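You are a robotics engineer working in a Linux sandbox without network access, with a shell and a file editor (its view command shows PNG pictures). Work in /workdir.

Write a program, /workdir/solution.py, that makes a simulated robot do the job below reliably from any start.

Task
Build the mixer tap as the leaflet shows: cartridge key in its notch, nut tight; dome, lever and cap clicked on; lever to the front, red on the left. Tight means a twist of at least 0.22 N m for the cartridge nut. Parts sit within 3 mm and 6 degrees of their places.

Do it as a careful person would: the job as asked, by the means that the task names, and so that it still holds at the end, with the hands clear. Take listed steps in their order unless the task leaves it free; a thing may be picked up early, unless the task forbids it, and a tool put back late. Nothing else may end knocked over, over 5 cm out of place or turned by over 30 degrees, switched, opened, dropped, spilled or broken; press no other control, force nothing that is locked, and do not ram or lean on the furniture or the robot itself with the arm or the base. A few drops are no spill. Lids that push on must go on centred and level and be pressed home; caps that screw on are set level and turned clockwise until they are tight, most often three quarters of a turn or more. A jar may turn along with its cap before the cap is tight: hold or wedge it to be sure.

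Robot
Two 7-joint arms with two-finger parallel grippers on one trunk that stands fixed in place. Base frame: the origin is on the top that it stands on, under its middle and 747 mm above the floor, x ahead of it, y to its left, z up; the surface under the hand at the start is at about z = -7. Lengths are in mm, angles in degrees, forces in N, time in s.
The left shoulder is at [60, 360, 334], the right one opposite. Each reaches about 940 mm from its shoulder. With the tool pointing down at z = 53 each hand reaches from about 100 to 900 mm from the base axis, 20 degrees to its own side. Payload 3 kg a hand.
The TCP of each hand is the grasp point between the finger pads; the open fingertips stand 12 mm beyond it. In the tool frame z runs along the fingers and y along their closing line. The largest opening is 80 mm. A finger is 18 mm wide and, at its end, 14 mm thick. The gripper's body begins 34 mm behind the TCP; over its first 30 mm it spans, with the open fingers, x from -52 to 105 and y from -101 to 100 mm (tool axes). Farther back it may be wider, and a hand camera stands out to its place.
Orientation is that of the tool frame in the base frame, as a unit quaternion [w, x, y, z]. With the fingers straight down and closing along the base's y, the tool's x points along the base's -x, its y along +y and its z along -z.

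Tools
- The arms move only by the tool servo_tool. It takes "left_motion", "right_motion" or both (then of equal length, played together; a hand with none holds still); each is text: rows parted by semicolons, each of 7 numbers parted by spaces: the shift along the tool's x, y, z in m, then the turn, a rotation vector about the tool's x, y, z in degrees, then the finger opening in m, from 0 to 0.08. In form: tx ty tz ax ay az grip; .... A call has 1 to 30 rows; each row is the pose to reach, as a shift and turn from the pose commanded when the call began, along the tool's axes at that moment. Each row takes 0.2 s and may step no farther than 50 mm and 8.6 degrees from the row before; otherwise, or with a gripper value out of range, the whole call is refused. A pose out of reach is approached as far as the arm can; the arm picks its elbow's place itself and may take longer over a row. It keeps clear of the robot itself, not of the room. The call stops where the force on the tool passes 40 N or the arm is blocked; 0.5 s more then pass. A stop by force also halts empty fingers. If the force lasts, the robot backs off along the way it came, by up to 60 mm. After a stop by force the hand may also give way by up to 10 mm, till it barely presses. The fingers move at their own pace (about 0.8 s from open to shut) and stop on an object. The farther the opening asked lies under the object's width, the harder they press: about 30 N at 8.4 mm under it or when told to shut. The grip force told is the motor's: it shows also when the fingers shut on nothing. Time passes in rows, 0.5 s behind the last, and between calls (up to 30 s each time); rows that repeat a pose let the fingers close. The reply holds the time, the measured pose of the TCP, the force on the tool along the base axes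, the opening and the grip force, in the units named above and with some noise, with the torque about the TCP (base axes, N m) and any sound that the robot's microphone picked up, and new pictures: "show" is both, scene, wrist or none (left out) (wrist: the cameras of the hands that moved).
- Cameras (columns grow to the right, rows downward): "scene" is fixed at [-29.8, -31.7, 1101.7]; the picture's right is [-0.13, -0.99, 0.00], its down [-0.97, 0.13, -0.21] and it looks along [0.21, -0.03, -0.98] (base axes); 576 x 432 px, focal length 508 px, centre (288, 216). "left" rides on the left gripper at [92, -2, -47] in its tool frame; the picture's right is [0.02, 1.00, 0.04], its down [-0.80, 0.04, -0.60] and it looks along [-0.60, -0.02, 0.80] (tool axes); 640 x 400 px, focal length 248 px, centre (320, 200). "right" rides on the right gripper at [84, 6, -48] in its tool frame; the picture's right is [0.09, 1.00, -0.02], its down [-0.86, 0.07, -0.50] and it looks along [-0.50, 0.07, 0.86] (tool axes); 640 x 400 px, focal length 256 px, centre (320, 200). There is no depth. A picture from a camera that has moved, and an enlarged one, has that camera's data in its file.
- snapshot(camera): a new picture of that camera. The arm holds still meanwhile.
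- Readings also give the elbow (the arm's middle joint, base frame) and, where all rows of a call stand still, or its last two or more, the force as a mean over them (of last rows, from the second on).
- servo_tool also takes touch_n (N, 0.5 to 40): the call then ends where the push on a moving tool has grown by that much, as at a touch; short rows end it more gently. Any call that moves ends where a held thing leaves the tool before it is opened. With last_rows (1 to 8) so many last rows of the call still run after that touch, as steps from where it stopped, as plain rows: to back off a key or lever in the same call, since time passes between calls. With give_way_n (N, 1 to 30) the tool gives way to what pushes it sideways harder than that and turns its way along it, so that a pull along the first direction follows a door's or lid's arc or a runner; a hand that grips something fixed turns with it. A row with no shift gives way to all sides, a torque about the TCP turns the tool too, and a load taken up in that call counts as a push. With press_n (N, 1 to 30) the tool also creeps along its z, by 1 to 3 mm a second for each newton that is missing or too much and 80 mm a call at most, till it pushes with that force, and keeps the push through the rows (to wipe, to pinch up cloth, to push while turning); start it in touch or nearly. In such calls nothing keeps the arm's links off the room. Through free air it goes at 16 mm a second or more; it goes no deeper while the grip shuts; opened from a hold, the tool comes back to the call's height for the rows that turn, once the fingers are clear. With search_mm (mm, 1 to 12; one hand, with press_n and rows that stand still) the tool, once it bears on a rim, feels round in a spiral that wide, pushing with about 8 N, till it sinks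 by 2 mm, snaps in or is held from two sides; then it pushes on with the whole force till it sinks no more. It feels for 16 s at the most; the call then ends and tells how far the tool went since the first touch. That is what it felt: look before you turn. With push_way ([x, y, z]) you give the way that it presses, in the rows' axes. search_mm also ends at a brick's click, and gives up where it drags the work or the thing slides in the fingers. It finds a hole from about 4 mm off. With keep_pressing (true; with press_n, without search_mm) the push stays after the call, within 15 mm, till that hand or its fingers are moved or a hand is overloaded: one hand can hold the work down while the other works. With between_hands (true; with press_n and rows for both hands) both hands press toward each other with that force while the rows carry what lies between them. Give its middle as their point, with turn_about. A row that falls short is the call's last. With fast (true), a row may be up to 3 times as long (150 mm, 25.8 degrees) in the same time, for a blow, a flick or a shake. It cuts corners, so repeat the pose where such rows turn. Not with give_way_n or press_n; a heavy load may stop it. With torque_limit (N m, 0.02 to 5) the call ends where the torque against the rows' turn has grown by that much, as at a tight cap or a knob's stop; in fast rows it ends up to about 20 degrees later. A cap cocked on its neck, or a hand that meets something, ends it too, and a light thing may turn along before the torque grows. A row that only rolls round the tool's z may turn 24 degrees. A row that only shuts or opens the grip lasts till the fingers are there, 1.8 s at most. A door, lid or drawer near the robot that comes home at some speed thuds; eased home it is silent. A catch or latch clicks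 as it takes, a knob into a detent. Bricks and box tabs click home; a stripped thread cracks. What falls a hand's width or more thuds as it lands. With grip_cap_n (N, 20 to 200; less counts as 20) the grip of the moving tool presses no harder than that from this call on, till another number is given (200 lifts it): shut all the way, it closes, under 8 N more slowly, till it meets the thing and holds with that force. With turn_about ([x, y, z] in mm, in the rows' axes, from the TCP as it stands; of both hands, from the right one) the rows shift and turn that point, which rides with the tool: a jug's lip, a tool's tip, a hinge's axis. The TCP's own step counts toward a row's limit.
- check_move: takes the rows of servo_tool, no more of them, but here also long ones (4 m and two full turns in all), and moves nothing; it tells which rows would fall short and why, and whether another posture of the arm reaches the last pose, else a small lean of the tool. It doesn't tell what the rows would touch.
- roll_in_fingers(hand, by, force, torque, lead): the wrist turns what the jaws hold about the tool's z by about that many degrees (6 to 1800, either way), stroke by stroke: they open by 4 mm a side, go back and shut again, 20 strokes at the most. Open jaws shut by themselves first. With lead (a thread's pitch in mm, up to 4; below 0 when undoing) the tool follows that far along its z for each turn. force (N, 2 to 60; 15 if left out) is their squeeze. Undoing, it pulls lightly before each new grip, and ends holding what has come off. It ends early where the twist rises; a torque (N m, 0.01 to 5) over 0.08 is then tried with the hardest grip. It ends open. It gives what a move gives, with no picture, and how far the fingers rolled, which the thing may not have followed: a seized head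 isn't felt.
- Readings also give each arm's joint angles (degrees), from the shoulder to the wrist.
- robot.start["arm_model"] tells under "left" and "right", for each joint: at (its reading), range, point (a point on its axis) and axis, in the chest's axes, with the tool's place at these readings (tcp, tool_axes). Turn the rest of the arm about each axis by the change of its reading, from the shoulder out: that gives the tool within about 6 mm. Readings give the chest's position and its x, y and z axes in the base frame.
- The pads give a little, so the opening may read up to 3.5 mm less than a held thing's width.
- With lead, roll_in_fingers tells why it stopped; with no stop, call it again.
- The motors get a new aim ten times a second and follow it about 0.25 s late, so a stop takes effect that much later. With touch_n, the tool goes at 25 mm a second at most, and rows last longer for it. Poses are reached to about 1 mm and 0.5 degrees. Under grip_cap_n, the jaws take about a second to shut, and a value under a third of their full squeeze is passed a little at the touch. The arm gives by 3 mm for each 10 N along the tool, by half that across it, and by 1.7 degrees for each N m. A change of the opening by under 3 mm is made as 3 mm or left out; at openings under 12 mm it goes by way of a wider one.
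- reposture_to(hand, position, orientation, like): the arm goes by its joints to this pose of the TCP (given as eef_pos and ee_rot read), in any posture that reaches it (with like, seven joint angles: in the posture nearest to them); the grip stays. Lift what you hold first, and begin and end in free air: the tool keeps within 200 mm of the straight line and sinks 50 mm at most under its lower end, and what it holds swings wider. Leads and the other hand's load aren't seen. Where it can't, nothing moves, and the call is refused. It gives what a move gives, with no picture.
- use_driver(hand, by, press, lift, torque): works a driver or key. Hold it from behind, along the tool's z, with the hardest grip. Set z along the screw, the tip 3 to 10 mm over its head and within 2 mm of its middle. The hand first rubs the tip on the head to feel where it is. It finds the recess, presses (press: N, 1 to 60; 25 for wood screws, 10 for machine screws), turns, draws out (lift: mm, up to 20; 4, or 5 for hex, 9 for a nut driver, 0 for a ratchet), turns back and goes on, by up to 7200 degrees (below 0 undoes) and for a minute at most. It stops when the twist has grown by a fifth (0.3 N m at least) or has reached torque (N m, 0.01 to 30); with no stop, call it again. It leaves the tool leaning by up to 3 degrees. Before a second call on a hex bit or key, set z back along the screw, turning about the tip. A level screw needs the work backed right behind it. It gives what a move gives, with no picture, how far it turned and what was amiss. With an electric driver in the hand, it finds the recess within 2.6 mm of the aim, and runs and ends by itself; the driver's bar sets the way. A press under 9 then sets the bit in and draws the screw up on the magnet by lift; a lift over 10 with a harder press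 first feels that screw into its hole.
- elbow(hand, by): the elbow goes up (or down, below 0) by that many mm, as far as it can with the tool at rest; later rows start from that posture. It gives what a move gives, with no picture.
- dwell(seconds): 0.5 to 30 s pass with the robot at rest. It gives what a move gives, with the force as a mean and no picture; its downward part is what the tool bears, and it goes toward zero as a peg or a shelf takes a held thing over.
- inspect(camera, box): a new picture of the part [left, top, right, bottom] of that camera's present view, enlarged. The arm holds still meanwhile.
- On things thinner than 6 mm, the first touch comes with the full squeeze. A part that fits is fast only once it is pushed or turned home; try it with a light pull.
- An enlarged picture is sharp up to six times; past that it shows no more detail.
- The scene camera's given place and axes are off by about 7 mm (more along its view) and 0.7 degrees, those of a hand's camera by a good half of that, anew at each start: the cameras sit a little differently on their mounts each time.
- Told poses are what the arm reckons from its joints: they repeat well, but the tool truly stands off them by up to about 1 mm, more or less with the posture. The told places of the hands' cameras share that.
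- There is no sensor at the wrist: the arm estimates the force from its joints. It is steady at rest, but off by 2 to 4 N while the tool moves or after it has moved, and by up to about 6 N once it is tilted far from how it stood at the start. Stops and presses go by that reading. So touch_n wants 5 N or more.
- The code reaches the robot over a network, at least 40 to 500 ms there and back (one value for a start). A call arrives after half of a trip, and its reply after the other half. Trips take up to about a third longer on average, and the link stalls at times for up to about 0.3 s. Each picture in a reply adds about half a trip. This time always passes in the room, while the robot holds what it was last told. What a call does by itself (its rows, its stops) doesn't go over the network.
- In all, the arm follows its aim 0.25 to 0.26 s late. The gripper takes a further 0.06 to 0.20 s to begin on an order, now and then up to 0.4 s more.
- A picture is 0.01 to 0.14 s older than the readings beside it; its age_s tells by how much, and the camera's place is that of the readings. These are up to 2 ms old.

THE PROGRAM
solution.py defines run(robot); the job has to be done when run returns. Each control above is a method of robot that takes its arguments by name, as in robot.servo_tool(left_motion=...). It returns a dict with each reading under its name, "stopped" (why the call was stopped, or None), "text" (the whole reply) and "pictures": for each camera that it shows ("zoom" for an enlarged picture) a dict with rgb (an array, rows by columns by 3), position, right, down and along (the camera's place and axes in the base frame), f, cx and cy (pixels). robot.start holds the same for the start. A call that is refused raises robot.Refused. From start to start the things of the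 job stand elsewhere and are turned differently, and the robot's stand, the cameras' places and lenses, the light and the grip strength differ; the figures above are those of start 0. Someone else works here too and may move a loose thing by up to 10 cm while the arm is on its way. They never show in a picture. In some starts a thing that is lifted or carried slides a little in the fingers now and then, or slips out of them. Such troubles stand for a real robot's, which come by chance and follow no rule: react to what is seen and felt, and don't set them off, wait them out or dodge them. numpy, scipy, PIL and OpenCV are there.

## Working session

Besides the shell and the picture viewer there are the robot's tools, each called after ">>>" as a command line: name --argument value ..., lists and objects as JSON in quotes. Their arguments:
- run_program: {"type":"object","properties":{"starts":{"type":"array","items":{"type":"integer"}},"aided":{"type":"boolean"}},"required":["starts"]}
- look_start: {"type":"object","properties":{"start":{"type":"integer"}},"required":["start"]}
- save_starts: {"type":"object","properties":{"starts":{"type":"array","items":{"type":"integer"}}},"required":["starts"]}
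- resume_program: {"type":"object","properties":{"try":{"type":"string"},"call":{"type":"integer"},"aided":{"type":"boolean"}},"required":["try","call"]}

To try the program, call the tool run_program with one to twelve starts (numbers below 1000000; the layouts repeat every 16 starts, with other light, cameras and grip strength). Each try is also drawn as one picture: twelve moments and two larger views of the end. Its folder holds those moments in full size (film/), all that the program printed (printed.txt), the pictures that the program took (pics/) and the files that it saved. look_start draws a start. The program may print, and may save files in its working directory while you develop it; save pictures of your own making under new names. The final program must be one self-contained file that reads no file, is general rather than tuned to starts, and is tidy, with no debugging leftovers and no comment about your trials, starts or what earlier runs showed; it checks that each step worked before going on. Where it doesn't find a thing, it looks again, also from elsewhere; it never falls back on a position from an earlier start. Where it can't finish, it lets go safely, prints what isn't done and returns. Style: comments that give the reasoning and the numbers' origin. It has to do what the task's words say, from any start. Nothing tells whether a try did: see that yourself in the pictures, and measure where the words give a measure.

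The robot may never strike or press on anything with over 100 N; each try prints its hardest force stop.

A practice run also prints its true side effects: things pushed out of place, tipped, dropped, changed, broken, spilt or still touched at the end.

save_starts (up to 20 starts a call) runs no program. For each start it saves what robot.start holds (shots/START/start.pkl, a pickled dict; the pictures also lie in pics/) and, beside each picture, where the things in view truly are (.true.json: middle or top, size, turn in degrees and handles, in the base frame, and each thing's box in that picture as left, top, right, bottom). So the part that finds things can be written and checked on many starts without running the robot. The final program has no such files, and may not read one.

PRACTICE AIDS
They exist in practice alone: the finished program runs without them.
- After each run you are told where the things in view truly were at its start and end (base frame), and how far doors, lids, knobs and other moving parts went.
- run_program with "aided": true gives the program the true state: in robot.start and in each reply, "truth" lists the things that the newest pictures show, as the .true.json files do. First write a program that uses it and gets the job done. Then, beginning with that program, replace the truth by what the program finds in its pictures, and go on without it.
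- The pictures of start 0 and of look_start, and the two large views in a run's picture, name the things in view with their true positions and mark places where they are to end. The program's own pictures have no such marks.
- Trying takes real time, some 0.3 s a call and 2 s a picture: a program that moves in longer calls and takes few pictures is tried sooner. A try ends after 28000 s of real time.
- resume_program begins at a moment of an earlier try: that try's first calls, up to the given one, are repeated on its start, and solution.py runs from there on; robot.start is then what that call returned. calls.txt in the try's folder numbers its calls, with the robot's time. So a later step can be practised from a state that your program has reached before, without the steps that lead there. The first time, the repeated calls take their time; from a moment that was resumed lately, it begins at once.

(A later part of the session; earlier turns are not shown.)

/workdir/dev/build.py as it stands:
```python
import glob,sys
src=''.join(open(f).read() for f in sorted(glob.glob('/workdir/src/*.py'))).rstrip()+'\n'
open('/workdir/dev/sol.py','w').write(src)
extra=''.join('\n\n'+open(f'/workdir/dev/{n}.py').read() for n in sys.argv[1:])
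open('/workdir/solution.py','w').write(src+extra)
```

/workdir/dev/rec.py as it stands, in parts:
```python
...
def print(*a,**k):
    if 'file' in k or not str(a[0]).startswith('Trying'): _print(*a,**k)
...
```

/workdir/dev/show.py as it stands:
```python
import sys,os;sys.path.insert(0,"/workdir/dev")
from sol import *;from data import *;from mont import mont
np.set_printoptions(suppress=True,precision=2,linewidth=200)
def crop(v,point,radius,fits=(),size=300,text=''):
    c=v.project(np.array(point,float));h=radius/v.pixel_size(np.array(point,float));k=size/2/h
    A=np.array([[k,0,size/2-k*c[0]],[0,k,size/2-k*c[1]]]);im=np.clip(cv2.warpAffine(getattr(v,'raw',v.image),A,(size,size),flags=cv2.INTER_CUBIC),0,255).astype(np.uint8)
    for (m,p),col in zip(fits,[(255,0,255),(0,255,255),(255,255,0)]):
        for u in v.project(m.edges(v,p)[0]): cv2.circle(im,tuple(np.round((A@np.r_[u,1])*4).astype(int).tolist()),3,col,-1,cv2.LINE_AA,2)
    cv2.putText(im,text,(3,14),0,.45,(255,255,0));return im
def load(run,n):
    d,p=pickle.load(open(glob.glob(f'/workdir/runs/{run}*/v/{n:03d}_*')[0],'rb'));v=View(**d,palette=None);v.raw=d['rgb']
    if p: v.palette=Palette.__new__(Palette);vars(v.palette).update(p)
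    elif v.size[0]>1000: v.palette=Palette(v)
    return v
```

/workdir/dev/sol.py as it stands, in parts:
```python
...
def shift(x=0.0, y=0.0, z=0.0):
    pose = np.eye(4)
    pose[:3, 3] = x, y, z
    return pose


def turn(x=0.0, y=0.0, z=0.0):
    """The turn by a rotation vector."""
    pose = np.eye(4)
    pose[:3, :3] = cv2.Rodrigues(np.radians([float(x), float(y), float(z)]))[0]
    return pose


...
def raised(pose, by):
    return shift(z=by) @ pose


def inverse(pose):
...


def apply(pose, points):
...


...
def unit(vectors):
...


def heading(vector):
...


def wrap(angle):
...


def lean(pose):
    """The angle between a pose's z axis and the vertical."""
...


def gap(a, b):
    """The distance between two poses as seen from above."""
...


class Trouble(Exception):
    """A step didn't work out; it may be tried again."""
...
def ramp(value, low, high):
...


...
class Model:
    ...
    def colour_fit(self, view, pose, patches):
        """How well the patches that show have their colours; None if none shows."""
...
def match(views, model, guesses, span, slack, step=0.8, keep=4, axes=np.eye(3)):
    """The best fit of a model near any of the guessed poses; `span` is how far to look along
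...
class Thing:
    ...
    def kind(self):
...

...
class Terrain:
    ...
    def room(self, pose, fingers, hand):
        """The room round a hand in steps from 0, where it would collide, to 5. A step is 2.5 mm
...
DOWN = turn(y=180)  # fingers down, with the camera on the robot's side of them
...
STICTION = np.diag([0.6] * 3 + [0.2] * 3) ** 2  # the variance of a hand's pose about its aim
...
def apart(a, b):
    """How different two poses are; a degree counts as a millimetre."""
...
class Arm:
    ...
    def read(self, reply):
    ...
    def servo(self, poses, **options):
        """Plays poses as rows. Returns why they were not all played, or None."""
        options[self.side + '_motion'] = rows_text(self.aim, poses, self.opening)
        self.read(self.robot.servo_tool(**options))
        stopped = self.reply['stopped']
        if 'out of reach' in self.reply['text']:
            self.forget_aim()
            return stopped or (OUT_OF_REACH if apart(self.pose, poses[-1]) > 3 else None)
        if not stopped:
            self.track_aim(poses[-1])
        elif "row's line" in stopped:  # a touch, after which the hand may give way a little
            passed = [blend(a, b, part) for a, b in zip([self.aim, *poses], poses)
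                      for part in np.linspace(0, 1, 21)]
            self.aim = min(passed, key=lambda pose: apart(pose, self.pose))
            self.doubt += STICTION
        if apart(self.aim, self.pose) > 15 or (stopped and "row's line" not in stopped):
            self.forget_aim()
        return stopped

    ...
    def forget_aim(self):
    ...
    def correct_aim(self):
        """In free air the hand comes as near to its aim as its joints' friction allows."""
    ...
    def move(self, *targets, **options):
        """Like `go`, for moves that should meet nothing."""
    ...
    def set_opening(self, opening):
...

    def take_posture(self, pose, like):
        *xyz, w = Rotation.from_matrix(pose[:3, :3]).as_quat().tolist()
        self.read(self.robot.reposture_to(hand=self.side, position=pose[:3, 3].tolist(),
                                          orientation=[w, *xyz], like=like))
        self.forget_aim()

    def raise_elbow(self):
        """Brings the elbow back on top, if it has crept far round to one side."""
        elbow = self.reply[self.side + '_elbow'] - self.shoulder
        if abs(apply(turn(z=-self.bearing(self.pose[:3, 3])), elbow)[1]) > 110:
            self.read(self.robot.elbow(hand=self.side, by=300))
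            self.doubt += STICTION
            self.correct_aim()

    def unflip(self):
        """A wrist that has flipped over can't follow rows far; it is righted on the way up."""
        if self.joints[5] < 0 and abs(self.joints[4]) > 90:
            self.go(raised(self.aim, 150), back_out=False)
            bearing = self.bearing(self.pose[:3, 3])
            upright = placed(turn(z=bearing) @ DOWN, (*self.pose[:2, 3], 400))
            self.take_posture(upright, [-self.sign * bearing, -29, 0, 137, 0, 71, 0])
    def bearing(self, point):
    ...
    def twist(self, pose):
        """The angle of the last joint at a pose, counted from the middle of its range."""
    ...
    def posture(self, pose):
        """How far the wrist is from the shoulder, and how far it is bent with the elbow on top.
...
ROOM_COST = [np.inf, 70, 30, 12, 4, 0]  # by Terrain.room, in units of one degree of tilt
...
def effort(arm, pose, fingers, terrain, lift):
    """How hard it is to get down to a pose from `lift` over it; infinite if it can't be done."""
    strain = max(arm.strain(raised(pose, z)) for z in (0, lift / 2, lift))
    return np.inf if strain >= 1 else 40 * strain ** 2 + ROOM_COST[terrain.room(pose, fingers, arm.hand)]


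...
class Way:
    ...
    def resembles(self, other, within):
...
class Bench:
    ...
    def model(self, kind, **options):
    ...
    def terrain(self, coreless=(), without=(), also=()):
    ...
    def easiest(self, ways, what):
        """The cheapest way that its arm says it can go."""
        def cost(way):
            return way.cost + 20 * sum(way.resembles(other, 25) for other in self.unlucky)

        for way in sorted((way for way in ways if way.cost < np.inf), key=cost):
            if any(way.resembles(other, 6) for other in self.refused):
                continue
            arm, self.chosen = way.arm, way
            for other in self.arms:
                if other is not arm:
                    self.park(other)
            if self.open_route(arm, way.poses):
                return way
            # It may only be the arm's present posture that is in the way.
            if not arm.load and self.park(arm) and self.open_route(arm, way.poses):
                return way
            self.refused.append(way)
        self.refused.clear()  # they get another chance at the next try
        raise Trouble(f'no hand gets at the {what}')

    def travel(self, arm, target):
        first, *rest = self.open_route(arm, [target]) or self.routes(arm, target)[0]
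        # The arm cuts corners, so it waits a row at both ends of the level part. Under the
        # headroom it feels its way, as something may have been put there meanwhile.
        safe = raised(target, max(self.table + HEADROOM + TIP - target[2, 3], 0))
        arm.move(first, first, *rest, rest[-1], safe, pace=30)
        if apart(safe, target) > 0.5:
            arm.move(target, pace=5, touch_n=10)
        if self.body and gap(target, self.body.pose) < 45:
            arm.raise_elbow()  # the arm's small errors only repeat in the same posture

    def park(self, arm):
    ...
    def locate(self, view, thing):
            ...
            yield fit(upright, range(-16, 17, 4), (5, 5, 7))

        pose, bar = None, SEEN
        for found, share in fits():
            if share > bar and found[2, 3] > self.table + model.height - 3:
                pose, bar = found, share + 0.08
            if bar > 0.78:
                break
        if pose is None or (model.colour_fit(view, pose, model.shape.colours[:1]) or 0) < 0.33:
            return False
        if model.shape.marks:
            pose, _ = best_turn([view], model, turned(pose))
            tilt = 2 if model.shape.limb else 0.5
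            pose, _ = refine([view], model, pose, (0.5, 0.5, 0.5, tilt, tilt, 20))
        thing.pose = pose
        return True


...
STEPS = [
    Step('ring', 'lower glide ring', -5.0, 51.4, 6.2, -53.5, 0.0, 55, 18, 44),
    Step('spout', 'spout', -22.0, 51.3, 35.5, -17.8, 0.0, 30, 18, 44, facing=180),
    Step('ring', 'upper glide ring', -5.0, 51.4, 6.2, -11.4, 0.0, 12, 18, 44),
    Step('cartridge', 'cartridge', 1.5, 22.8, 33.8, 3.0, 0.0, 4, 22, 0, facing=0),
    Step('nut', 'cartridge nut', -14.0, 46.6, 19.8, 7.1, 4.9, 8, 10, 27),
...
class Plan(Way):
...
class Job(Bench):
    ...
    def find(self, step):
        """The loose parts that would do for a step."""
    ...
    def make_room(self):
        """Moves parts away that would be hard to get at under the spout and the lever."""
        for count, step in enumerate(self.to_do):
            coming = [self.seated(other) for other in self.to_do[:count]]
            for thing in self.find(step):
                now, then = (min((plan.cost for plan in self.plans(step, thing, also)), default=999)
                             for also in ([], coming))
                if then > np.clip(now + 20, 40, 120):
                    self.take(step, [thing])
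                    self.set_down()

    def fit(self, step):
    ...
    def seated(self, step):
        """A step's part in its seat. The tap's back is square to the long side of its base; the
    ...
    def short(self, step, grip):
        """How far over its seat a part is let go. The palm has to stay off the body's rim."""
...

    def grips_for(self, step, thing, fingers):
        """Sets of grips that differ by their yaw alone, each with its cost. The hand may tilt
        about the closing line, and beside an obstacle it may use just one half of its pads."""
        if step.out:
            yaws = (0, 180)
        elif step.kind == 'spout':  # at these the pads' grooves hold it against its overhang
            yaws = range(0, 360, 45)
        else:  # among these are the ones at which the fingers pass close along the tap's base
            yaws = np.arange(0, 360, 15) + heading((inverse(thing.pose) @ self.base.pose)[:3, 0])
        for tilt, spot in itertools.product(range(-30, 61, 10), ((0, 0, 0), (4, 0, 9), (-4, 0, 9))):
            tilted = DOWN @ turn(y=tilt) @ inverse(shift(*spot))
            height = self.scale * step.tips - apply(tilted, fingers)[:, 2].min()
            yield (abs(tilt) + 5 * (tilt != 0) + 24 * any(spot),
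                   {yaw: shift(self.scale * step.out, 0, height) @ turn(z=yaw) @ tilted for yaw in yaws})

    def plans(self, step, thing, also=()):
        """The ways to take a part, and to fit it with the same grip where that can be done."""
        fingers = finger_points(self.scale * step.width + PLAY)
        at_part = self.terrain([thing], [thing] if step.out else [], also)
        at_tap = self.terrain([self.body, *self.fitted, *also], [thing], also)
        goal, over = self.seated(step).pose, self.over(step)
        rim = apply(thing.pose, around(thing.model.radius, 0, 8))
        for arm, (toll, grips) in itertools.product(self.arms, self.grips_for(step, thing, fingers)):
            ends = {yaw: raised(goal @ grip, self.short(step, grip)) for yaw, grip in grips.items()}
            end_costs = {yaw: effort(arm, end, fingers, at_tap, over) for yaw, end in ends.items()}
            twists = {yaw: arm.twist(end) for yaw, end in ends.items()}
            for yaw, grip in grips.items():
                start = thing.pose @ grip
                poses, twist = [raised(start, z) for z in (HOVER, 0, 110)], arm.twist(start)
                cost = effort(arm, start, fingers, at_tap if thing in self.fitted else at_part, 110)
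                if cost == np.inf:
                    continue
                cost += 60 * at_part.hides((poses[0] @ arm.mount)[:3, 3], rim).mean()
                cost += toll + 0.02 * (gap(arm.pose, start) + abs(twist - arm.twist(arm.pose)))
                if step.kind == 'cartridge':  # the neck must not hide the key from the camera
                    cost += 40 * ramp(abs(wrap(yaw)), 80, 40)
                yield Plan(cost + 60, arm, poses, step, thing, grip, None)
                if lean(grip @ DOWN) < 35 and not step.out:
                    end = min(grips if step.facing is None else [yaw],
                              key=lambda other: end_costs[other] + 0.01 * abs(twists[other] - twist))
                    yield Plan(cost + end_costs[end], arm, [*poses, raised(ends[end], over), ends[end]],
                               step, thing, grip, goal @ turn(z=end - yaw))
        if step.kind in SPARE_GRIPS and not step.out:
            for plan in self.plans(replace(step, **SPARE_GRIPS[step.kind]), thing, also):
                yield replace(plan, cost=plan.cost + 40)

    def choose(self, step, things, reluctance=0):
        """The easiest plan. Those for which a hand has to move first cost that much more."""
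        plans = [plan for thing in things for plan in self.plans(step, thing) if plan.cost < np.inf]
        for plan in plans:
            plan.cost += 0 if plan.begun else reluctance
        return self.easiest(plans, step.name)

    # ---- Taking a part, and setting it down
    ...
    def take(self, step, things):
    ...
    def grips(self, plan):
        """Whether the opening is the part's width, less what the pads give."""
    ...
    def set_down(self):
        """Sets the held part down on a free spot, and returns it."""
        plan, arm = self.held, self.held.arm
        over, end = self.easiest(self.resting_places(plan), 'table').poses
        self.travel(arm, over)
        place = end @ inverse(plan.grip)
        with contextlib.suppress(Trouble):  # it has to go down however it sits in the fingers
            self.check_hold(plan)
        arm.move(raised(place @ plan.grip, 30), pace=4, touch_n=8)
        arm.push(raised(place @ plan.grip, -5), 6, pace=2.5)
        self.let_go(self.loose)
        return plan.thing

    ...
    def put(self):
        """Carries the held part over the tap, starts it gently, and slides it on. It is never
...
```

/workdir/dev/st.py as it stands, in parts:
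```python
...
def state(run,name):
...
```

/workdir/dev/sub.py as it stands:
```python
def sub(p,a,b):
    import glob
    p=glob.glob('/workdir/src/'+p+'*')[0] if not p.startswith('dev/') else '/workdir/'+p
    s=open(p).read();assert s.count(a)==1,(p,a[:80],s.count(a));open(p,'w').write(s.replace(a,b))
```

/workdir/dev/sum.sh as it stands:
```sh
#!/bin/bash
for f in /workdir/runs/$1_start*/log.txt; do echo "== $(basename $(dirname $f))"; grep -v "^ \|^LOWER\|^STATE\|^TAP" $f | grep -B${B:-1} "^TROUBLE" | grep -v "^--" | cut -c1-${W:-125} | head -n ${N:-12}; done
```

```bash
cd /workdir && cp -r src bak/src_036 && cat > dev/t_post.py <<'E'
from st import *
import re
S=pickle.load(open('/workdir/shots/16/start.pkl','rb'))
job=state('036_start112',4)
def fk(side,q):
    m=S['arm_model'][side];c=np.eye(4);pts=[]
    for a,at,p,ax in zip(q,m['at'],np.array(m['point']),np.array(m['axis'])):
        pts.append(apply(c,p));c=c@shift(*p)@turn(*(a-at)*ax)@shift(*-p)
    t=shift(*m['tcp']);t[:3,:3]=np.array(m['tool_axes']).T
    return shift(*S['chest position'])@c@t,np.array(pts)
def post2(self,pose):
    way = apply(pose, (0, 0, -207)) - self.shoulder
    out, along = unit(way*(1,1,0)), pose[:3,2]
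    way = way - 88*unit(out-(out@along)*along)
    stretch = np.linalg.norm(way)
    corner = np.arccos(min((393 ** 2 + stretch ** 2 - 327 ** 2) / (2 * 393 * stretch), 1))
    forearm = np.degrees(np.arcsin(way[2]/stretch) - corner) - 12
    return stretch, forearm - heading((along@out, along[2]))
if __name__=='__main__':
  rows=[]
  for f in glob.glob('/workdir/runs/03[46]_start*/log.txt'):
    for l in open(f):
        m=re.match(r' #\d+ \w+ ([lr]) .* q\[([-\d,]+)\]',l)
        if m:
            q=np.array(eval(m.group(2)));side='left' if m.group(1)=='l' else 'right';arm=job.arms[side=='right']
            p,pts=fk(side,q)
            if 180-lean(p)>8: rows.append((180-lean(p),q[2],q[3],q[4],q[5],np.linalg.norm(pts[5]-pts[1]),*arm.posture(p),*post2(arm,p)))
  R=np.unique(np.round(rows),axis=0);R=R[abs(R[:,1])<45]
  print(len(R));print(R[::len(R)//25])
  for k in (6,8): print('stretch',np.std(R[:,k]-R[:,5]),'bend',np.std(R[:,k+1]-R[:,4]))
  for side,q in (('left',[16,44,53,116,-51,46,-158]),):
    a=np.array(q);b=np.array([33,34,35,118,-32,38,-158+15]);print([fk(side,a+t*(b-a))[0][:3,3] for t in (0,.5,1)])
E
dev/py dev/t_post.py; grep -h REFUSED runs/036*/log.txt | sort | uniq -c
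```

```text
761
[[   8.  -40.  134.   23.   27.  430.  425.   27.  426.   25.]
 [   9.   31.  144.  -30.   28.  379.  374.   22.  372.   24.]
 [  10.    0.  128.    0.   42.  459.  458.   40.  459.   42.]
 [  10.   25.  154.  -25.   24.  325.  319.   22.  319.   22.]
 [  10.   41.  150.  -60.   21.  347.  317.   10.  318.    9.]
 [  12.   -1.  134.    3.   85.  430.  417.   82.  430.   85.]
 [  13.  -17.  135.   -4.   85.  425.  411.   82.  425.   85.]
 [  13.   32.  132.  -40.   12.  440.  422.    9.  427.    8.]
 [  16.  -20.  130.   -3.   90.  450.  432.   87.  450.   90.]
 [  17.  -28.  130.   -5.   90.  450.  431.   86.  450.   90.]
 [  17.    6.  132.    3.   90.  440.  420.   86.  440.   90.]
 [  18.  -18.  131.   -5.   92.  445.  424.   88.  445.   92.]
 [  19.  -18.  132.   -5.   91.  440.  418.   87.  440.   91.]
 [  19.   15.  139.   23.   36.  405.  401.   32.  400.   33.]
 [  20.  -16.  135.  -60.   -8.  425.  378.   -6.  391.  -10.]
 [  20.    1.  134.   16.   45.  430.  427.   40.  428.   44.]
 [  20.   18.  137. -157.  -30.  415.  247.   16.  246.   18.]
 [  20.   36.  161.   22.  -10.  286.  271.   -4.  282.  -10.]
 [  22.   -8.  107.   -1.   58.  552.  550.   54.  552.   58.]
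 [  29.  -30.  169.  -48.   41.  241.  225.   23.  223.   29.]
 [  30.    7.  151.   24.   50.  341.  332.   41.  336.   47.]
 [  31.   14.  149.   34.   38.  352.  346.   28.  343.   32.]
 [  34.   28.  126.   20.  109.  469.  427.   99.  464.  106.]
 [  35.   -2.  129.    2.  106.  454.  412.   99.  454.  106.]
 [  35.   24.  137.   24.  103.  415.  375.   93.  408.   98.]
 [  36.   36.  126.   23.  110.  469.  425.   99.  462.  105.]]
stretch 29.78629450267458 bend 10.792281570415403
stretch 29.48425703606867 bend 10.382856847795068
[array([ 286.19, -181.97,   93.2 ]), array([ 276.71, -178.85,   83.43]), array([ 277.5 , -181.26,   88.36])]
      1 REFUSED cartridge 3
      1 REFUSED cartridge 5
      1 REFUSED cartridge nut 15
      1 REFUSED cartridge nut 16
      2 REFUSED cartridge nut 5
      1 REFUSED cartridge nut 59
      1 REFUSED cartridge nut 6
      1 REFUSED cartridge nut 61
      1 REFUSED red and blue cap 1
      1 REFUSED red and blue cap 2
      1 REFUSED upper glide ring 1
      1 REFUSED upper glide ring 13
      1 REFUSED upper glide ring 17
      1 REFUSED upper glide ring 25
      1 REFUSED upper glide ring 7
```

```bash
cd /workdir && cat > /tmp/e.py <<'E'
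from sub import sub
sub('5','''    def take_posture(self, pose, like):
        *xyz, w = Rotation.from_matrix(pose[:3, :3]).as_quat().tolist()
        self.read(self.robot.reposture_to(hand=self.side, position=pose[:3, 3].tolist(),
                                          orientation=[w, *xyz], like=like))
        self.forget_aim()

    def raise_elbow(self):
        """Brings the elbow back on top, if it has crept far round to one side."""
        elbow = self.reply[self.side + '_elbow'] - self.shoulder
        if abs(apply(turn(z=-self.bearing(self.pose[:3, 3])), elbow)[1]) > 110:
            self.read(self.robot.elbow(hand=self.side, by=300))
            self.doubt += STICTION
            self.correct_aim()

    def unflip(self):
        """A wrist that has flipped over can't follow rows far; it is righted on the way up."""
        if self.joints[5] < 0 and abs(self.joints[4]) > 90:
''','''    def take_posture(self, pose, like):
        *xyz, w = Rotation.from_matrix(pose[:3, :3]).as_quat().tolist()
        self.read(self.robot.reposture_to(hand=self.side, position=pose[:3, 3].tolist(),
                                          orientation=[w, *xyz], like=list(map(float, like))))
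        self.aim, self.doubt = pose, STICTION.copy()
        self.correct_aim()

    def centre_elbow(self, allowed):
        """The first and third joints share every swing, so the third creeps off, and near 90
        degrees the arm jerks. It is brought back by steps so small that the hand stays put."""
        for _ in range(8 if allowed < abs(self.joints[2]) < 90 else 0):
            step = np.clip(self.joints[2], -18, 18) * np.array([1, 0, -1, 0, 0, 0, 0])
            if abs(self.joints[2]) > 12:
                with contextlib.suppress(self.robot.Refused):
                    self.take_posture(self.aim, self.joints + step)

    def unflip(self):
        """A wrist or shoulder that has flipped over can't follow rows far; it is righted aloft."""
        if (self.joints[5] < 0 and abs(self.joints[4]) > 90) or abs(self.joints[2]) > 75:
''')
sub('5','''        way = apply(pose, (0, 0, -207)) - self.shoulder
        wrist = np.linalg.norm(way[:2]) - 88, way[2]
        stretch = np.hypot(*wrist)
        corner = np.arccos(min((393 ** 2 + stretch ** 2 - 327 ** 2) / (2 * 393 * stretch), 1))
        forearm = heading(wrist) - np.degrees(corner) - 12
        return stretch, forearm - heading((pose[:2, 2] @ unit(way[:2]), pose[2, 2]))

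    def strain(self, pose):
        """From 0 for an easy pose to 1 at the end of the wrist's or of the elbow's range."""
        stretch, bend = self.posture(pose)
        return max(ramp(abs(self.twist(pose)), 120, 160), ramp(bend, 5, -25),
                   ramp(stretch, 270, 205), ramp(stretch, 660, 725))
''','''        way, along = apply(pose, (0, 0, -207)) - self.shoulder, pose[:3, 2]
        out = unit(way * (1, 1, 0))
        way -= 88 * unit(out - (out @ along) * along)
        stretch = np.linalg.norm(way)
        corner = np.arccos(min((393 ** 2 + stretch ** 2 - 327 ** 2) / (2 * 393 * stretch), 1))
        forearm = np.degrees(np.arcsin(way[2] / stretch) - corner) - 12
        return stretch, forearm - heading((along @ out, along[2]))

    def strain(self, pose):
        """0 for an easy pose, 1 where a joint's range ends unless the elbow swings aside."""
        stretch, bend = self.posture(pose)
        return max(0, (abs(self.twist(pose)) - 125) / 32, (5 - bend) / 30,
                   (270 - stretch) / 62, (stretch - 660) / 55)
''')
sub('5','''        self.forget_aim()
        return 'twist' in (self.reply['stopped'] or '')
''','''        self.forget_aim()
        stopped = self.reply['stopped'] or ''
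        if 'force' in stopped and 'twist' not in stopped:
            raise Trouble(f'the {self.side} hand was held up while it turned')
        return 'twist' in stopped
''')
sub('6','''    return np.inf if strain >= 1 else 40 * strain ** 2 + ROOM_COST[terrain.room(pose, fingers, arm.hand)]
''','''    if strain > 1.25:
        return np.inf
    return 40 * strain ** 2 + 120 * ramp(strain, 0.95, 1.1) + ROOM_COST[terrain.room(pose, fingers, arm.hand)]
''')
sub('6','''        arm.move(first, first, *rest, rest[-1], safe, pace=30)
        if apart(safe, target) > 0.5:
            arm.move(target, pace=5, touch_n=10)
        if self.body and gap(target, self.body.pose) < 45:
            arm.raise_elbow()  # the arm's small errors only repeat in the same posture
''','''        arm.move(first, first, *rest, rest[-1], safe, pace=30)
        # At the tap the arm's small errors have to repeat, and so has its posture.
        arm.centre_elbow(25 if self.body and gap(target, self.body.pose) < 45 else 50)
        if apart(safe, target) > 0.5:
            arm.move(target, pace=5, touch_n=10)
''')
sub('6','''        if pose is None or (model.colour_fit(view, pose, model.shape.colours[:1]) or 0) < 0.33:
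            return False
''','''        if pose is None:
            return False
        # Colour only settles doubtful cases, for chrome takes on that of its neighbours.
        if bar < 0.68 and (model.colour_fit(view, pose, model.shape.colours[:1]) or 0) < 0.33:
            return False
''')
sub('7','''                if step.kind == 'cartridge':  # the neck must not hide the key from the camera
                    cost += 40 * ramp(abs(wrap(yaw)), 80, 40)
                yield Plan(cost + 60, arm, poses, step, thing, grip, None)
                if lean(grip @ DOWN) < 35 and not step.out:
''','''                yield Plan(cost + 60, arm, poses, step, thing, grip, None)
                blind = step.kind == 'cartridge' and abs(wrap(yaw)) < 70  # its neck hides the key
                if lean(grip @ DOWN) < 35 and not step.out and not blind:
''')
sub('7','''            plan, arm = self.held, self.held.arm
            at_tap =''','''            plan, arm = self.held, self.held.arm
            arm.set_opening(0)  # fingers that have lost their part may not have shut yet
            at_tap =''')
E
dev/py /tmp/e.py; cat dev/t_plan2.py; grep -h "roll_in" runs/03*/log.txt | grep -o "stopped: .*" | cut -c1-70 | sort | uniq -c
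```

```text
from st import *
import time
for run in sys.argv[1:]:
    j=state(run+'/../'+run,0);t=time.time();line='%s tap(%.0f,%.0f)'%(run,*j.body.pose[:2,3]);j.ground[abs(j.ground-j.table-12)<.1]-=7
    for k,st in enumerate(STEPS):
        th=[x for x in j.loose if x.kind==st.kind]
        if not th: line+=' %s MISSING'%st.kind;continue
        j.fitted=[];now=min((p for x in th for p in j.plans(st,x)),key=lambda p:p.cost)
        j.fitted=[j.seated(o) for o in STEPS[:k]];j.to_do=STEPS[k:]
        p=min((p for x in th for p in j.plans(st,x)),key=lambda p:p.cost);j.loose.remove(p.thing)
        line+=' | %s %s%.0f%s%s'%(st.kind[:3],p.arm.side[0],p.cost,'' if p.cost<now.cost+5 else '(%.0f)'%now.cost,'A' if p.goal is None else '')
    print(line,'%.0fs'%(time.time()-t),flush=True)
      1 stopped: the force on the tool passed its limit at 112 N (the readings
      1 stopped: the force on the tool passed its limit at 44 N (the readings 
      1 stopped: the force on the tool passed its limit at 62 N (the readings 
      1 stopped: the force on the tool passed its limit at 66 N (the readings 
      1 stopped: the force on the tool passed its limit at 84 N (the readings 
      1 stopped: the force on the tool passed its limit at 96 N (the readings 
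     39 stopped: the twist at the wrist rose to the torque asked for
```

```bash
cd /workdir && grep -B3 -A2 "passed its limit at 44" runs/03[46]*/log.txt | grep -v "  err" | cut -c1-330 | head; grep "STATE\|^TROUBLE\|FIND nut\|LOCATE nut\|REFUSED" runs/036_start11/log.txt | head -30; grep -n "FIND nut" -B12 runs/036_start11/log.txt | grep " #" | awk '{print $2}' | tr '\n' ' '
```

```text
  FIND nut [21.8 -93.9 21.2|y0.0 l0.0]
STATE 0 call 62
STATE r call 93
STATE 1 call 114
STATE 2 call 142
STATE 3 call 168
STATE 4 call 197
REFUSED cartridge nut 5
TROUBLE the left hand was held up (out of reach)
  FIND nut [22.4 -93.1 17.1|y-0.0 l0.0]
REFUSED cartridge nut 6
LOCATE nut v33 [22.4 -93.1 17.1|y-0.0 l0.0] -> [22.4 -93.1 17.1|y-0.0 l0.0] 0.06 LOST
TROUBLE the cartridge nut is not where it was seen
  FIND nut [-71.4 -99.1 18.6|y-0.0 l0.0]
REFUSED cartridge nut 61
LOCATE nut v36 [-71.4 -99.1 18.6|y-0.0 l0.0] -> [-71.4 -105.0 12.0|y-0.0 l0.2] 0.84 True
TROUBLE no hand gets at the cartridge nut
  FIND nut [-70.4 -98.9 18.3|y0.0 l0.0]
REFUSED cartridge nut 59
LOCATE nut v39 [-70.4 -98.9 18.3|y0.0 l0.0] -> [-71.4 -104.8 12.1|y0.0 l0.2] 0.86 True
TROUBLE no hand gets at the cartridge nut
  FIND nut [287.3 415.0 30.8|y0.0 l0.0]
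LOCATE nut v42 [287.3 415.0 30.8|y0.0 l0.0] -> [287.3 415.0 30.8|y0.0 l0.0] 0.27 LOST
TROUBLE the cartridge nut is not where it was seen
  FIND nut [-70.3 -98.5 18.4|y-0.0 l0.0]
REFUSED cartridge nut 15
LOCATE nut v45 [-70.3 -98.5 18.4|y-0.0 l0.0] -> [-71.8 -105.8 11.7|y-0.0 l0.2] 0.85 True
TROUBLE no hand gets at the cartridge nut
  FIND nut [-67.6 -99.0 21.1|y-0.0 l0.0]
REFUSED cartridge nut 16
#59 #60 #61 #225 #226 #227 #228 #229 #274 #275 #276 #277 #278 #554 #555 #556 #557 #830 #831 #832 #859 #860 #861 #862 #863 #1055 #1056 #1057 #1058 #1253 #1254 #1255 
```

```bash
cd /workdir && cat > /tmp/e.py <<'E'
from sub import sub
sub('7','''        for count, step in enumerate(self.to_do):
            coming = [self.seated(other) for other in self.to_do[:count]]
            for thing in self.find(step):
                now, then = (min((plan.cost for plan in self.plans(step, thing, also)), default=999)
                             for also in ([], coming))
                if then > np.clip(now + 20, 40, 120):
                    self.take(step, [thing])
                    self.set_down()
''','''        def cost(also):
            try:
                return self.easiest(self.plans(step, thing, also), step.name).cost
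            except Trouble:
                return np.inf

        for count, step in enumerate(self.to_do):
            for thing in self.find(step):
                then = cost([self.seated(other) for other in self.to_do[:count]])
                if then > 90 or (then > 40 and then > cost([]) + 20):
                    self.take(step, [thing])
                    self.set_down()
''')
sub('7','''    def grips_for(self, step, thing, fingers):''','''    def grips_for(self, step, thing, fingers, fine=False):''')
sub('7','''            yaws = np.arange(0, 360, 15) + heading((inverse(thing.pose) @ self.base.pose)[:3, 0])
        for tilt, spot in itertools.product(range(-30, 61, 10), ((0, 0, 0), (4, 0, 9), (-4, 0, 9))):
''','''            along = heading((inverse(thing.pose) @ self.base.pose)[:3, 0])
            yaws = along + np.arange(0, 360, 5 if fine else 15)
        spots = [(0, 0, 0), (4, 0, 9), (-4, 0, 9)] + fine * [(8, 0, 7), (-8, 0, 7)]
        for tilt, spot in itertools.product(range(-30, 61, 5 if fine else 10), spots):
''')
sub('7','''24 * any(spot),''','''6 * abs(spot[0]),''')
sub('7','''    def plans(self, step, thing, also=()):
        """The ways to take a part, and to fit it with the same grip where that can be done."""''','''    def plans(self, step, thing, also=(), fine=False):
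        """The ways to take a part, and to fit it with the same grip where that can be done.
        The fine search is for a part that is hemmed in, and only serves to get it out."""''')
sub('7','''        for arm, (toll, grips) in itertools.product(self.arms, self.grips_for(step, thing, fingers)):
            ends = {yaw: raised(goal @ grip, self.short(step, grip)) for yaw, grip in grips.items()}
''','''        for arm, (toll, grips) in itertools.product(self.arms, self.grips_for(step, thing, fingers, fine)):
            ends = {yaw: raised(goal @ grip, self.short(step, grip)) for yaw, grip in grips.items()
                    if lean(grip @ DOWN) < 35 and not step.out and not fine}
''')
sub('7','''                if lean(grip @ DOWN) < 35 and not step.out and not blind:
''','''                if ends and not blind:
''')
sub('7','''thing, also):
                yield replace''','''thing, also, fine):
                yield replace''')
sub('7','''        plans = [plan for thing in things for plan in self.plans(step, thing) if plan.cost < np.inf]
        for plan in plans:
            plan.cost += 0 if plan.begun else reluctance
        return self.easiest(plans, step.name)
''','''        def search(fine):
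            plans = [plan for thing in things for plan in self.plans(step, thing, fine=fine)]
            for plan in plans:
                plan.cost += 0 if plan.begun else reluctance
            return self.easiest(plans, step.name)

        with contextlib.suppress(Trouble):
            return search(fine=False)
        return search(fine=True)
''')
sub('6','''if any(way.resembles(other, 6) for other in self.refused):''','''if any(way.resembles(other, 4) for other in self.refused):''')
E
dev/py /tmp/e.py; python3 dev/build.py rec guard; (dev/py dev/t_plan2.py 036_start112 036_start11 036_start113 036_start2 &  dev/py dev/t_plan2.py 034_start10 034_start15 034_start12 034_start9; wait)
```

```text
034_start10 tap(296,102) | rin r18 | spo r11 | rin l32 | car r65(4) | nut l20 | sto r4 | dom r4 | lev r139A | cap l59(47) 13sTraceback (most recent call last):
  File "/workdir/dev/t_plan2.py", line 10, in <module>
    p=min((p for x in th for p in j.plans(st,x)),key=lambda p:p.cost);j.loose.remove(p.thing)
ValueError: min() iterable argument is empty
Traceback (most recent call last):
  File "/workdir/dev/t_plan2.py", line 10, in <module>
    p=min((p for x in th for p in j.plans(st,x)),key=lambda p:p.cost);j.loose.remove(p.thing)
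ValueError: min() iterable argument is empty
```

```bash
cd /workdir && cat > dev/t_plan2.py <<'E'
from st import *
import time
for run in sys.argv[1:]:
    j=state(run+'/../'+run,0);t=time.time();line='%s tap(%.0f,%.0f)'%(run,*j.body.pose[:2,3])
    for k,st in enumerate(STEPS):
        th=[x for x in j.loose if x.kind==st.kind]
        if not th: line+=' %s MISSING'%st.kind;continue
        D=Plan(999,j.arms[0],[],st,th[0],None,None)
        j.fitted=[];now=min((p for x in th for p in j.plans(st,x)),key=lambda p:p.cost,default=D)
        j.fitted=[j.seated(o) for o in STEPS[:k]];j.to_do=STEPS[k:]
        p=min((p for x in th for p in j.plans(st,x)),key=lambda p:p.cost,default=D);j.loose.remove(p.thing)
        line+=' | %s %s%.0f%s%s'%(st.kind[:3],p.arm.side[0],p.cost,'' if p.cost<now.cost+5 else '(%.0f)'%now.cost,'A' if p.goal is None else '')
    print(line,'%.0fs'%(time.time()-t),flush=True)
E
(dev/py dev/t_plan2.py 036_start112 036_start11 036_start113 036_start2 > /tmp/a &  dev/py dev/t_plan2.py 034_start0 034_start15 034_start12 034_start9 >/tmp/b; wait; cat /tmp/a /tmp/b)
```

```text
036_start112 tap(283,-182) | rin r31 | spo l22 | rin r33 | car r60 | nut l79(61) | sto r45 | dom l37 | lev r135A | cap l999(81)A 12s
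036_start11 tap(307,63) | rin r8 | spo r5 | rin r35 | car r14 | nut l36 | sto r4 | dom r3 | lev l19 | cap r47(3) 14s
036_start113 tap(351,-121) | rin r6 | spo r10 | rin r7 | car r8 | nut r14 | sto r5 | dom r7 | lev r10 | cap l89(21) 15s
036_start2 tap(335,-50) | rin r6 | spo r10 | rin r7 | car l99 | nut l19 | sto r4 | dom r3 | lev r26 | cap l999(137)A 14s
034_start0 tap(283,-182) | rin r31 | spo l22 | rin r33 | car r57 | nut l89(60) | sto r43 | dom l31 | lev r126A | cap l999(81)A 12s
034_start15 tap(246,78) | rin r7 | spo r11 | rin r22 | car r10 | nut l24 | sto r4 | dom l999(88)A | lev r49(31) | cap l24 13s
034_start12 tap(321,22) | rin r5 | spo r6 | rin r7 | car l19 | nut r6 | sto r18 | dom l31 | lev r16 | cap l19 15s
034_start9 tap(323,22) | rin r6 | spo r6 | rin r6 | car r19(3) | nut l19 | sto r4 | dom r27(4) | lev l23 | cap l36(26) 15s
```

```bash
cd /workdir && cat > /tmp/e.py <<'E'
from sub import sub
sub('7','''if then > 90 or (then > 40 and then > cost([]) + 20):''','''if then > 40 and then >= cost([]) + 20:''')
E
dev/py /tmp/e.py; python3 dev/build.py rec guard
```

```text
(no output)
```

>>> run_program --starts '[112,113,11,116]'

```text
start 112: the program ran to its end; ended at 1678 s after 854 calls; force stops 1, the hardest at 50 N; side effects: none; picture: runs/039_start112/film.png
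truly, at the start (base frame, mm): glide ring middle [143.0, 162.0, 14.0], turned 75.0 degrees; swivel spout middle [254.0, -89.0, 15.0], turned 94.0 degrees; glide ring middle [133.0, 87.0, 14.0], turned 57.0 degrees; mixer cartridge middle [397.0, -410.0, 23.0], turned 81.0 degrees; heat stop ring middle [122.0, 15.0, 15.0], turned 27.0 degrees; cartridge nut middle [88.0, -243.0, 1.0], turned 18.0 degrees; dome cover middle [400.0, -118.0, 6.0], turned -6.0 degrees; mixer lever middle [229.0, -579.0, 9.0], turned -13.0 degrees; red and blue index cap middle [223.0, -201.0, -1.0], turned 89.0 degrees; leaflet middle [543.0, -262.0, 125.0], turned -90.0 degrees; tap grease carton middle [610.0, 271.0, 12.0], turned -104.0 degrees
truly, at the end (base frame, mm): swivel spout middle [233.0, -180.0, 62.0], turned -92.0 degrees; glide ring middle [283.0, -182.0, 31.0], turned 71.0 degrees; dome cover middle [283.0, -182.0, 87.0], turned -22.0 degrees; mixer lever middle [253.0, -181.0, 117.0], turned -91.0 degrees; red and blue index cap middle [283.0, -182.0, 128.0], turned -92.0 degrees
The tap is built.

start 113: the program ran to its end; ended at 727 s after 401 calls; force stops 0; side effects: none; picture: runs/039_start113/film.png
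truly, at the start (base frame, mm): glide ring middle [209.0, 197.0, 17.0], turned 118.0 degrees; swivel spout middle [233.0, -141.0, 19.0], turned 42.0 degrees; glide ring middle [257.0, 147.0, 17.0], turned 146.0 degrees; mixer cartridge middle [477.0, -407.0, 27.0], turned -20.0 degrees; heat stop ring middle [308.0, 96.0, 18.0], turned 13.0 degrees; cartridge nut middle [381.0, -442.0, 5.0], turned -75.0 degrees; dome cover middle [440.0, -151.0, 10.0], turned -160.0 degrees; mixer lever middle [475.0, -337.0, 13.0], turned -122.0 degrees; red and blue index cap middle [291.0, -222.0, 3.0], turned 74.0 degrees; leaflet middle [642.0, -59.0, 129.0], turned -77.0 degrees; tap grease carton middle [553.0, 464.0, 16.0], turned -68.0 degrees
truly, at the end (base frame, mm): glide ring middle [350.0, -120.0, 76.0], turned 89.0 degrees; swivel spout middle [300.0, -130.0, 66.0], turned -79.0 degrees; glide ring middle [351.0, -121.0, 35.0], turned 112.0 degrees; mixer cartridge middle [352.0, -120.0, 90.0], turned -78.0 degrees; heat stop ring middle [351.0, -121.0, 100.0], turned -6.0 degrees; cartridge nut middle [350.0, -121.0, 87.0], turned 84.0 degrees; dome cover middle [350.0, -121.0, 92.0], turned -148.0 degrees; mixer lever middle [320.0, -126.0, 123.0], turned -80.0 degrees; red and blue index cap middle [351.0, -120.0, 134.0], turned -78.0 degrees
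The tap is built.

start 11: the program ran to its end; ended at 1180 s after 680 calls; force stops 0; side effects: none; picture: runs/039_start11/film.png
truly, at the start (base frame, mm): glide ring middle [284.0, 422.0, 15.0], turned -95.0 degrees; swivel spout middle [382.0, 299.0, 25.0], turned 163.0 degrees; glide ring middle [274.0, 352.0, 15.0], turned 83.0 degrees; mixer cartridge middle [264.0, -110.0, 25.0], turned 28.0 degrees; heat stop ring middle [266.0, 283.0, 16.0], turned -97.0 degrees; cartridge nut middle [20.0, -99.0, 3.0], turned 50.0 degrees; dome cover middle [428.0, 69.0, 7.0], turned -72.0 degrees; mixer lever middle [196.0, -216.0, 10.0], turned -43.0 degrees; red and blue index cap middle [212.0, 150.0, 0.0], turned -177.0 degrees; leaflet middle [583.0, 60.0, 126.0], turned -101.0 degrees; tap parts board middle [319.0, 346.0, 10.0], turned -97.0 degrees
truly, at the end (base frame, mm): glide ring middle [306.0, 62.0, 75.0], turned -151.0 degrees; swivel spout middle [255.0, 73.0, 66.0], turned -102.0 degrees; mixer cartridge middle [308.0, 62.0, 90.0], turned -103.0 degrees; heat stop ring middle [306.0, 63.0, 100.0], turned -107.0 degrees; cartridge nut middle [307.0, 62.0, 87.0], turned 125.0 degrees; dome cover middle [307.0, 62.0, 93.0], turned -54.0 degrees; mixer lever middle [275.0, 69.0, 124.0], turned -101.0 degrees; red and blue index cap middle [306.0, 62.0, 136.0], turned -102.0 degrees
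The tap is built.

start 116: the program ran to its end; ended at 826 s after 430 calls; force stops 0; side effects: none; picture: runs/039_start116/film.png
truly, at the start (base frame, mm): glide ring middle [254.0, 324.0, 19.0], turned 95.0 degrees; swivel spout middle [189.0, 147.0, 22.0], turned 10.0 degrees; glide ring middle [264.0, 256.0, 19.0], turned 96.0 degrees; mixer cartridge middle [208.0, -196.0, 30.0], turned 70.0 degrees; heat stop ring middle [275.0, 192.0, 20.0], turned 99.0 degrees; cartridge nut middle [273.0, -11.0, 8.0], turned -143.0 degrees; dome cover middle [382.0, -224.0, 13.0], turned -60.0 degrees; mixer lever middle [323.0, -89.0, 16.0], turned -7.0 degrees; red and blue index cap middle [250.0, 54.0, 6.0], turned -109.0 degrees; leaflet middle [636.0, 32.0, 132.0], turned -68.0 degrees; tap grease carton middle [571.0, 615.0, 20.0], turned -129.0 degrees; tap parts board middle [312.0, 265.0, 15.0], turned -81.0 degrees; pipe clips carton middle [743.0, -315.0, 34.0], turned -93.0 degrees
truly, at the end (base frame, mm): glide ring middle [361.0, 56.0, 78.0], turned 73.0 degrees; swivel spout middle [310.0, 49.0, 69.0], turned -83.0 degrees; glide ring middle [361.0, 56.0, 38.0], turned 73.0 degrees; mixer cartridge middle [363.0, 56.0, 92.0], turned -81.0 degrees; heat stop ring middle [361.0, 56.0, 102.0], turned 78.0 degrees; cartridge nut middle [361.0, 56.0, 90.0], turned -4.0 degrees; dome cover middle [361.0, 56.0, 95.0], turned -26.0 degrees; mixer lever middle [330.0, 52.0, 125.0], turned -82.0 degrees; red and blue index cap middle [361.0, 56.0, 136.0], turned -81.0 degrees
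The tap is built.
```

```bash
cd /workdir && cp -r src bak/src_039; N=22 dev/sum.sh 039; grep -c reposture runs/039*/log.txt; grep -h roll_in runs/039*/log.txt | sed -E 's/.* q\[/[/' | cut -c1-110; grep -v "   view" runs/039_start112/log.txt | grep -B8 -A3 "passed its limit" | sed -E "s/\{'hand.*\}//" | cut -c1-200
```

```text
== 039_start11
REFUSED cartridge nut 2
TROUBLE the left hand was held up (out of reach)
REFUSED cartridge nut 6
TROUBLE the left hand was held up (out of reach)
REFUSED cartridge nut 1
TROUBLE the left hand was held up (out of reach)
TROUBLE the left hand was held up (out of reach)
REFUSED cartridge nut 9
TROUBLE the left hand was held up (out of reach)
== 039_start112
HOLD nut v19 [ 2.  -0.2  5.3] [  0.3 -33.5   1.1] 0.57 w 42.6
TROUBLE the right hand was held up (stopped in row 5 (right hand): the force on the tool changed by as much as was asked)
PLAN left 12 [204.6 -92.6 22.4|y-176.0 l12.9] rel [0.0 0.0 -8.6|y-180.0 l0.0] 
TROUBLE the left hand was held up (stopped in row 3 (left hand): the held thing left the tool)
PLAN right 52 [397.7 -410.7 40.0|y28.3 l9.8] rel [0.0 0.0 14.4|y-142.8 l10.0] 
TROUBLE the cartridge slipped
GAUGE cartridge v41 [0.1 0.3 0.7] l2.2 y109.2 0.92
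TROUBLE the cartridge does not sit on the tap as it should
JIGGLE cartridge 2.0 H 12.2 [-0.15 -0.51]
TROUBLE the cartridge does not go on
PLAN right 122 [236.2 -548.0 11.8|y103.3 l20.6] rel [0.0 0.0 -7.0|y-153.0 l20.0] ASIDE
TROUBLE the right hand was held up (out of reach)
SETDOWN lever [449.7 159.1 18.4|y-134.9 l0.1]
TROUBLE the left hand was held up (stopped in row 9 (left hand): the force on the tool passed its limit at 50 N (the readings
== 039_start113
== 039_start116
runs/039_start11/log.txt:34
runs/039_start112/log.txt:28
runs/039_start113/log.txt:17
runs/039_start116/log.txt:25
[29,4,20,159,-4,18,-180] fingers rolled: 600.0 | strokes: 4
[30,4,20,158,-5,17,-42] fingers rolled: 450.0 | strokes: 5 | stopped: the twist at the wrist rose to the torqu
[28,4,21,158,-5,17,-57] fingers rolled: 12.0 | strokes: 2 | stopped: the twist at the wrist rose to the torque
[37,32,30,118,-27,37,-53] fingers rolled: 600.0 | strokes: 5
[26,38,42,117,-40,41,-112] fingers rolled: 281.0 | strokes: 4 | stopped: the twist at the wrist rose to the to
[25,38,42,117,-40,41,-112] fingers rolled: 0.0 | strokes: 2 | stopped: the twist at the wrist rose to the torq
[33,3,6,160,0,17,2] fingers rolled: 600.0 | strokes: 5
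[25,3,14,161,-2,16,-13] fingers rolled: 375.0 | strokes: 5 | stopped: the twist at the wrist rose to the torqu
[26,3,13,160,-2,16,-7] fingers rolled: 1.0 | strokes: 2 | stopped: the twist at the wrist rose to the torque a
[66,18,-11,134,7,28,63] fingers rolled: 600.0 | strokes: 5
[58,18,-4,134,2,28,9] fingers rolled: 356.0 | strokes: 4 | stopped: the twist at the wrist rose to the torque 
[60,18,-5,134,4,28,21] fingers rolled: 1.0 | strokes: 2 | stopped: the twist at the wrist rose to the torque a
 #734 check_move l 27   left hand would fall short: row 23, 24, 25, 26, 27 (row 23: the arm would meet the other arm; short by 5.0 mm and 1.0 degrees; no clear posture reaches the last pose from here;
 #735 check_move l 27   left hand would fall short: row 23, 24, 25, 26, 27 (row 23: the arm would meet the other arm; short by 11.0 mm and 2.0 degrees; no clear posture reaches the last pose from here
 #736 check_move l 27   left hand would fall short: row 24, 25, 26, 27 (row 24: the arm would meet the other arm; short by 22.0 mm and 3.0 degrees; no clear posture reaches the last pose from here; it
 #737 check_move l 27   left hand would fall short: row 23, 24, 25, 26, 27 (row 23: the arm would meet the other arm; short by 11.0 mm and 1.0 degrees; no clear posture reaches the last pose from here
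 #738 check_move l 27   left hand would fall short: row 23, 24, 25, 26, 27 (row 23: the arm would meet the other arm; short by 11.0 mm and 2.0 degrees; no clear posture reaches the last pose from here
 #739 check_move l 27   left hand would fall short: row 23, 24, 25, 26, 27 (row 23: the arm would meet the other arm; short by 8.0 mm and 1.0 degrees; no clear posture reaches the last pose from here;
 #740 s l 15  [413.7,459.5,401.7] w14.2 F[-1,-1,-1] T[0.12,0.05,-0.07] q[16,-26,-29,129,-5,91,25] 
      err [ 0.2  -1.39 -0.31] [ 0.11  0.37 -0.42]
 #741 s l 14  [401.7,282.0,404.5] w14.2 F[-1,-2,0] T[0.29,0.14,-0.1] q[59,-30,-46,128,-1,98,39] left hand out of reach, approached as far as the arm can: row 9 (row 9: the arm would meet the other arm
      err [0. 0. 0.] [ 0. -0. -0.]
TROUBLE the left hand was held up (stopped in row 9 (left hand): the force on the tool passed its limit at 50 N (the readings are from after the stop) (hand on the other arm))
 #742 check_move l 10   every row is in reach
 #743 s l 12  [382.6,336.1,384.9] w14.2 F[-2,-3,2] T[0.26,-0.22,-0.17] q[61,-30,-49,128,-11,106,22] stops so far: 1, the hardest at 50 N
      err [1.38 1.19 0.25] [ 0.59 -0.56 -0.79]
```

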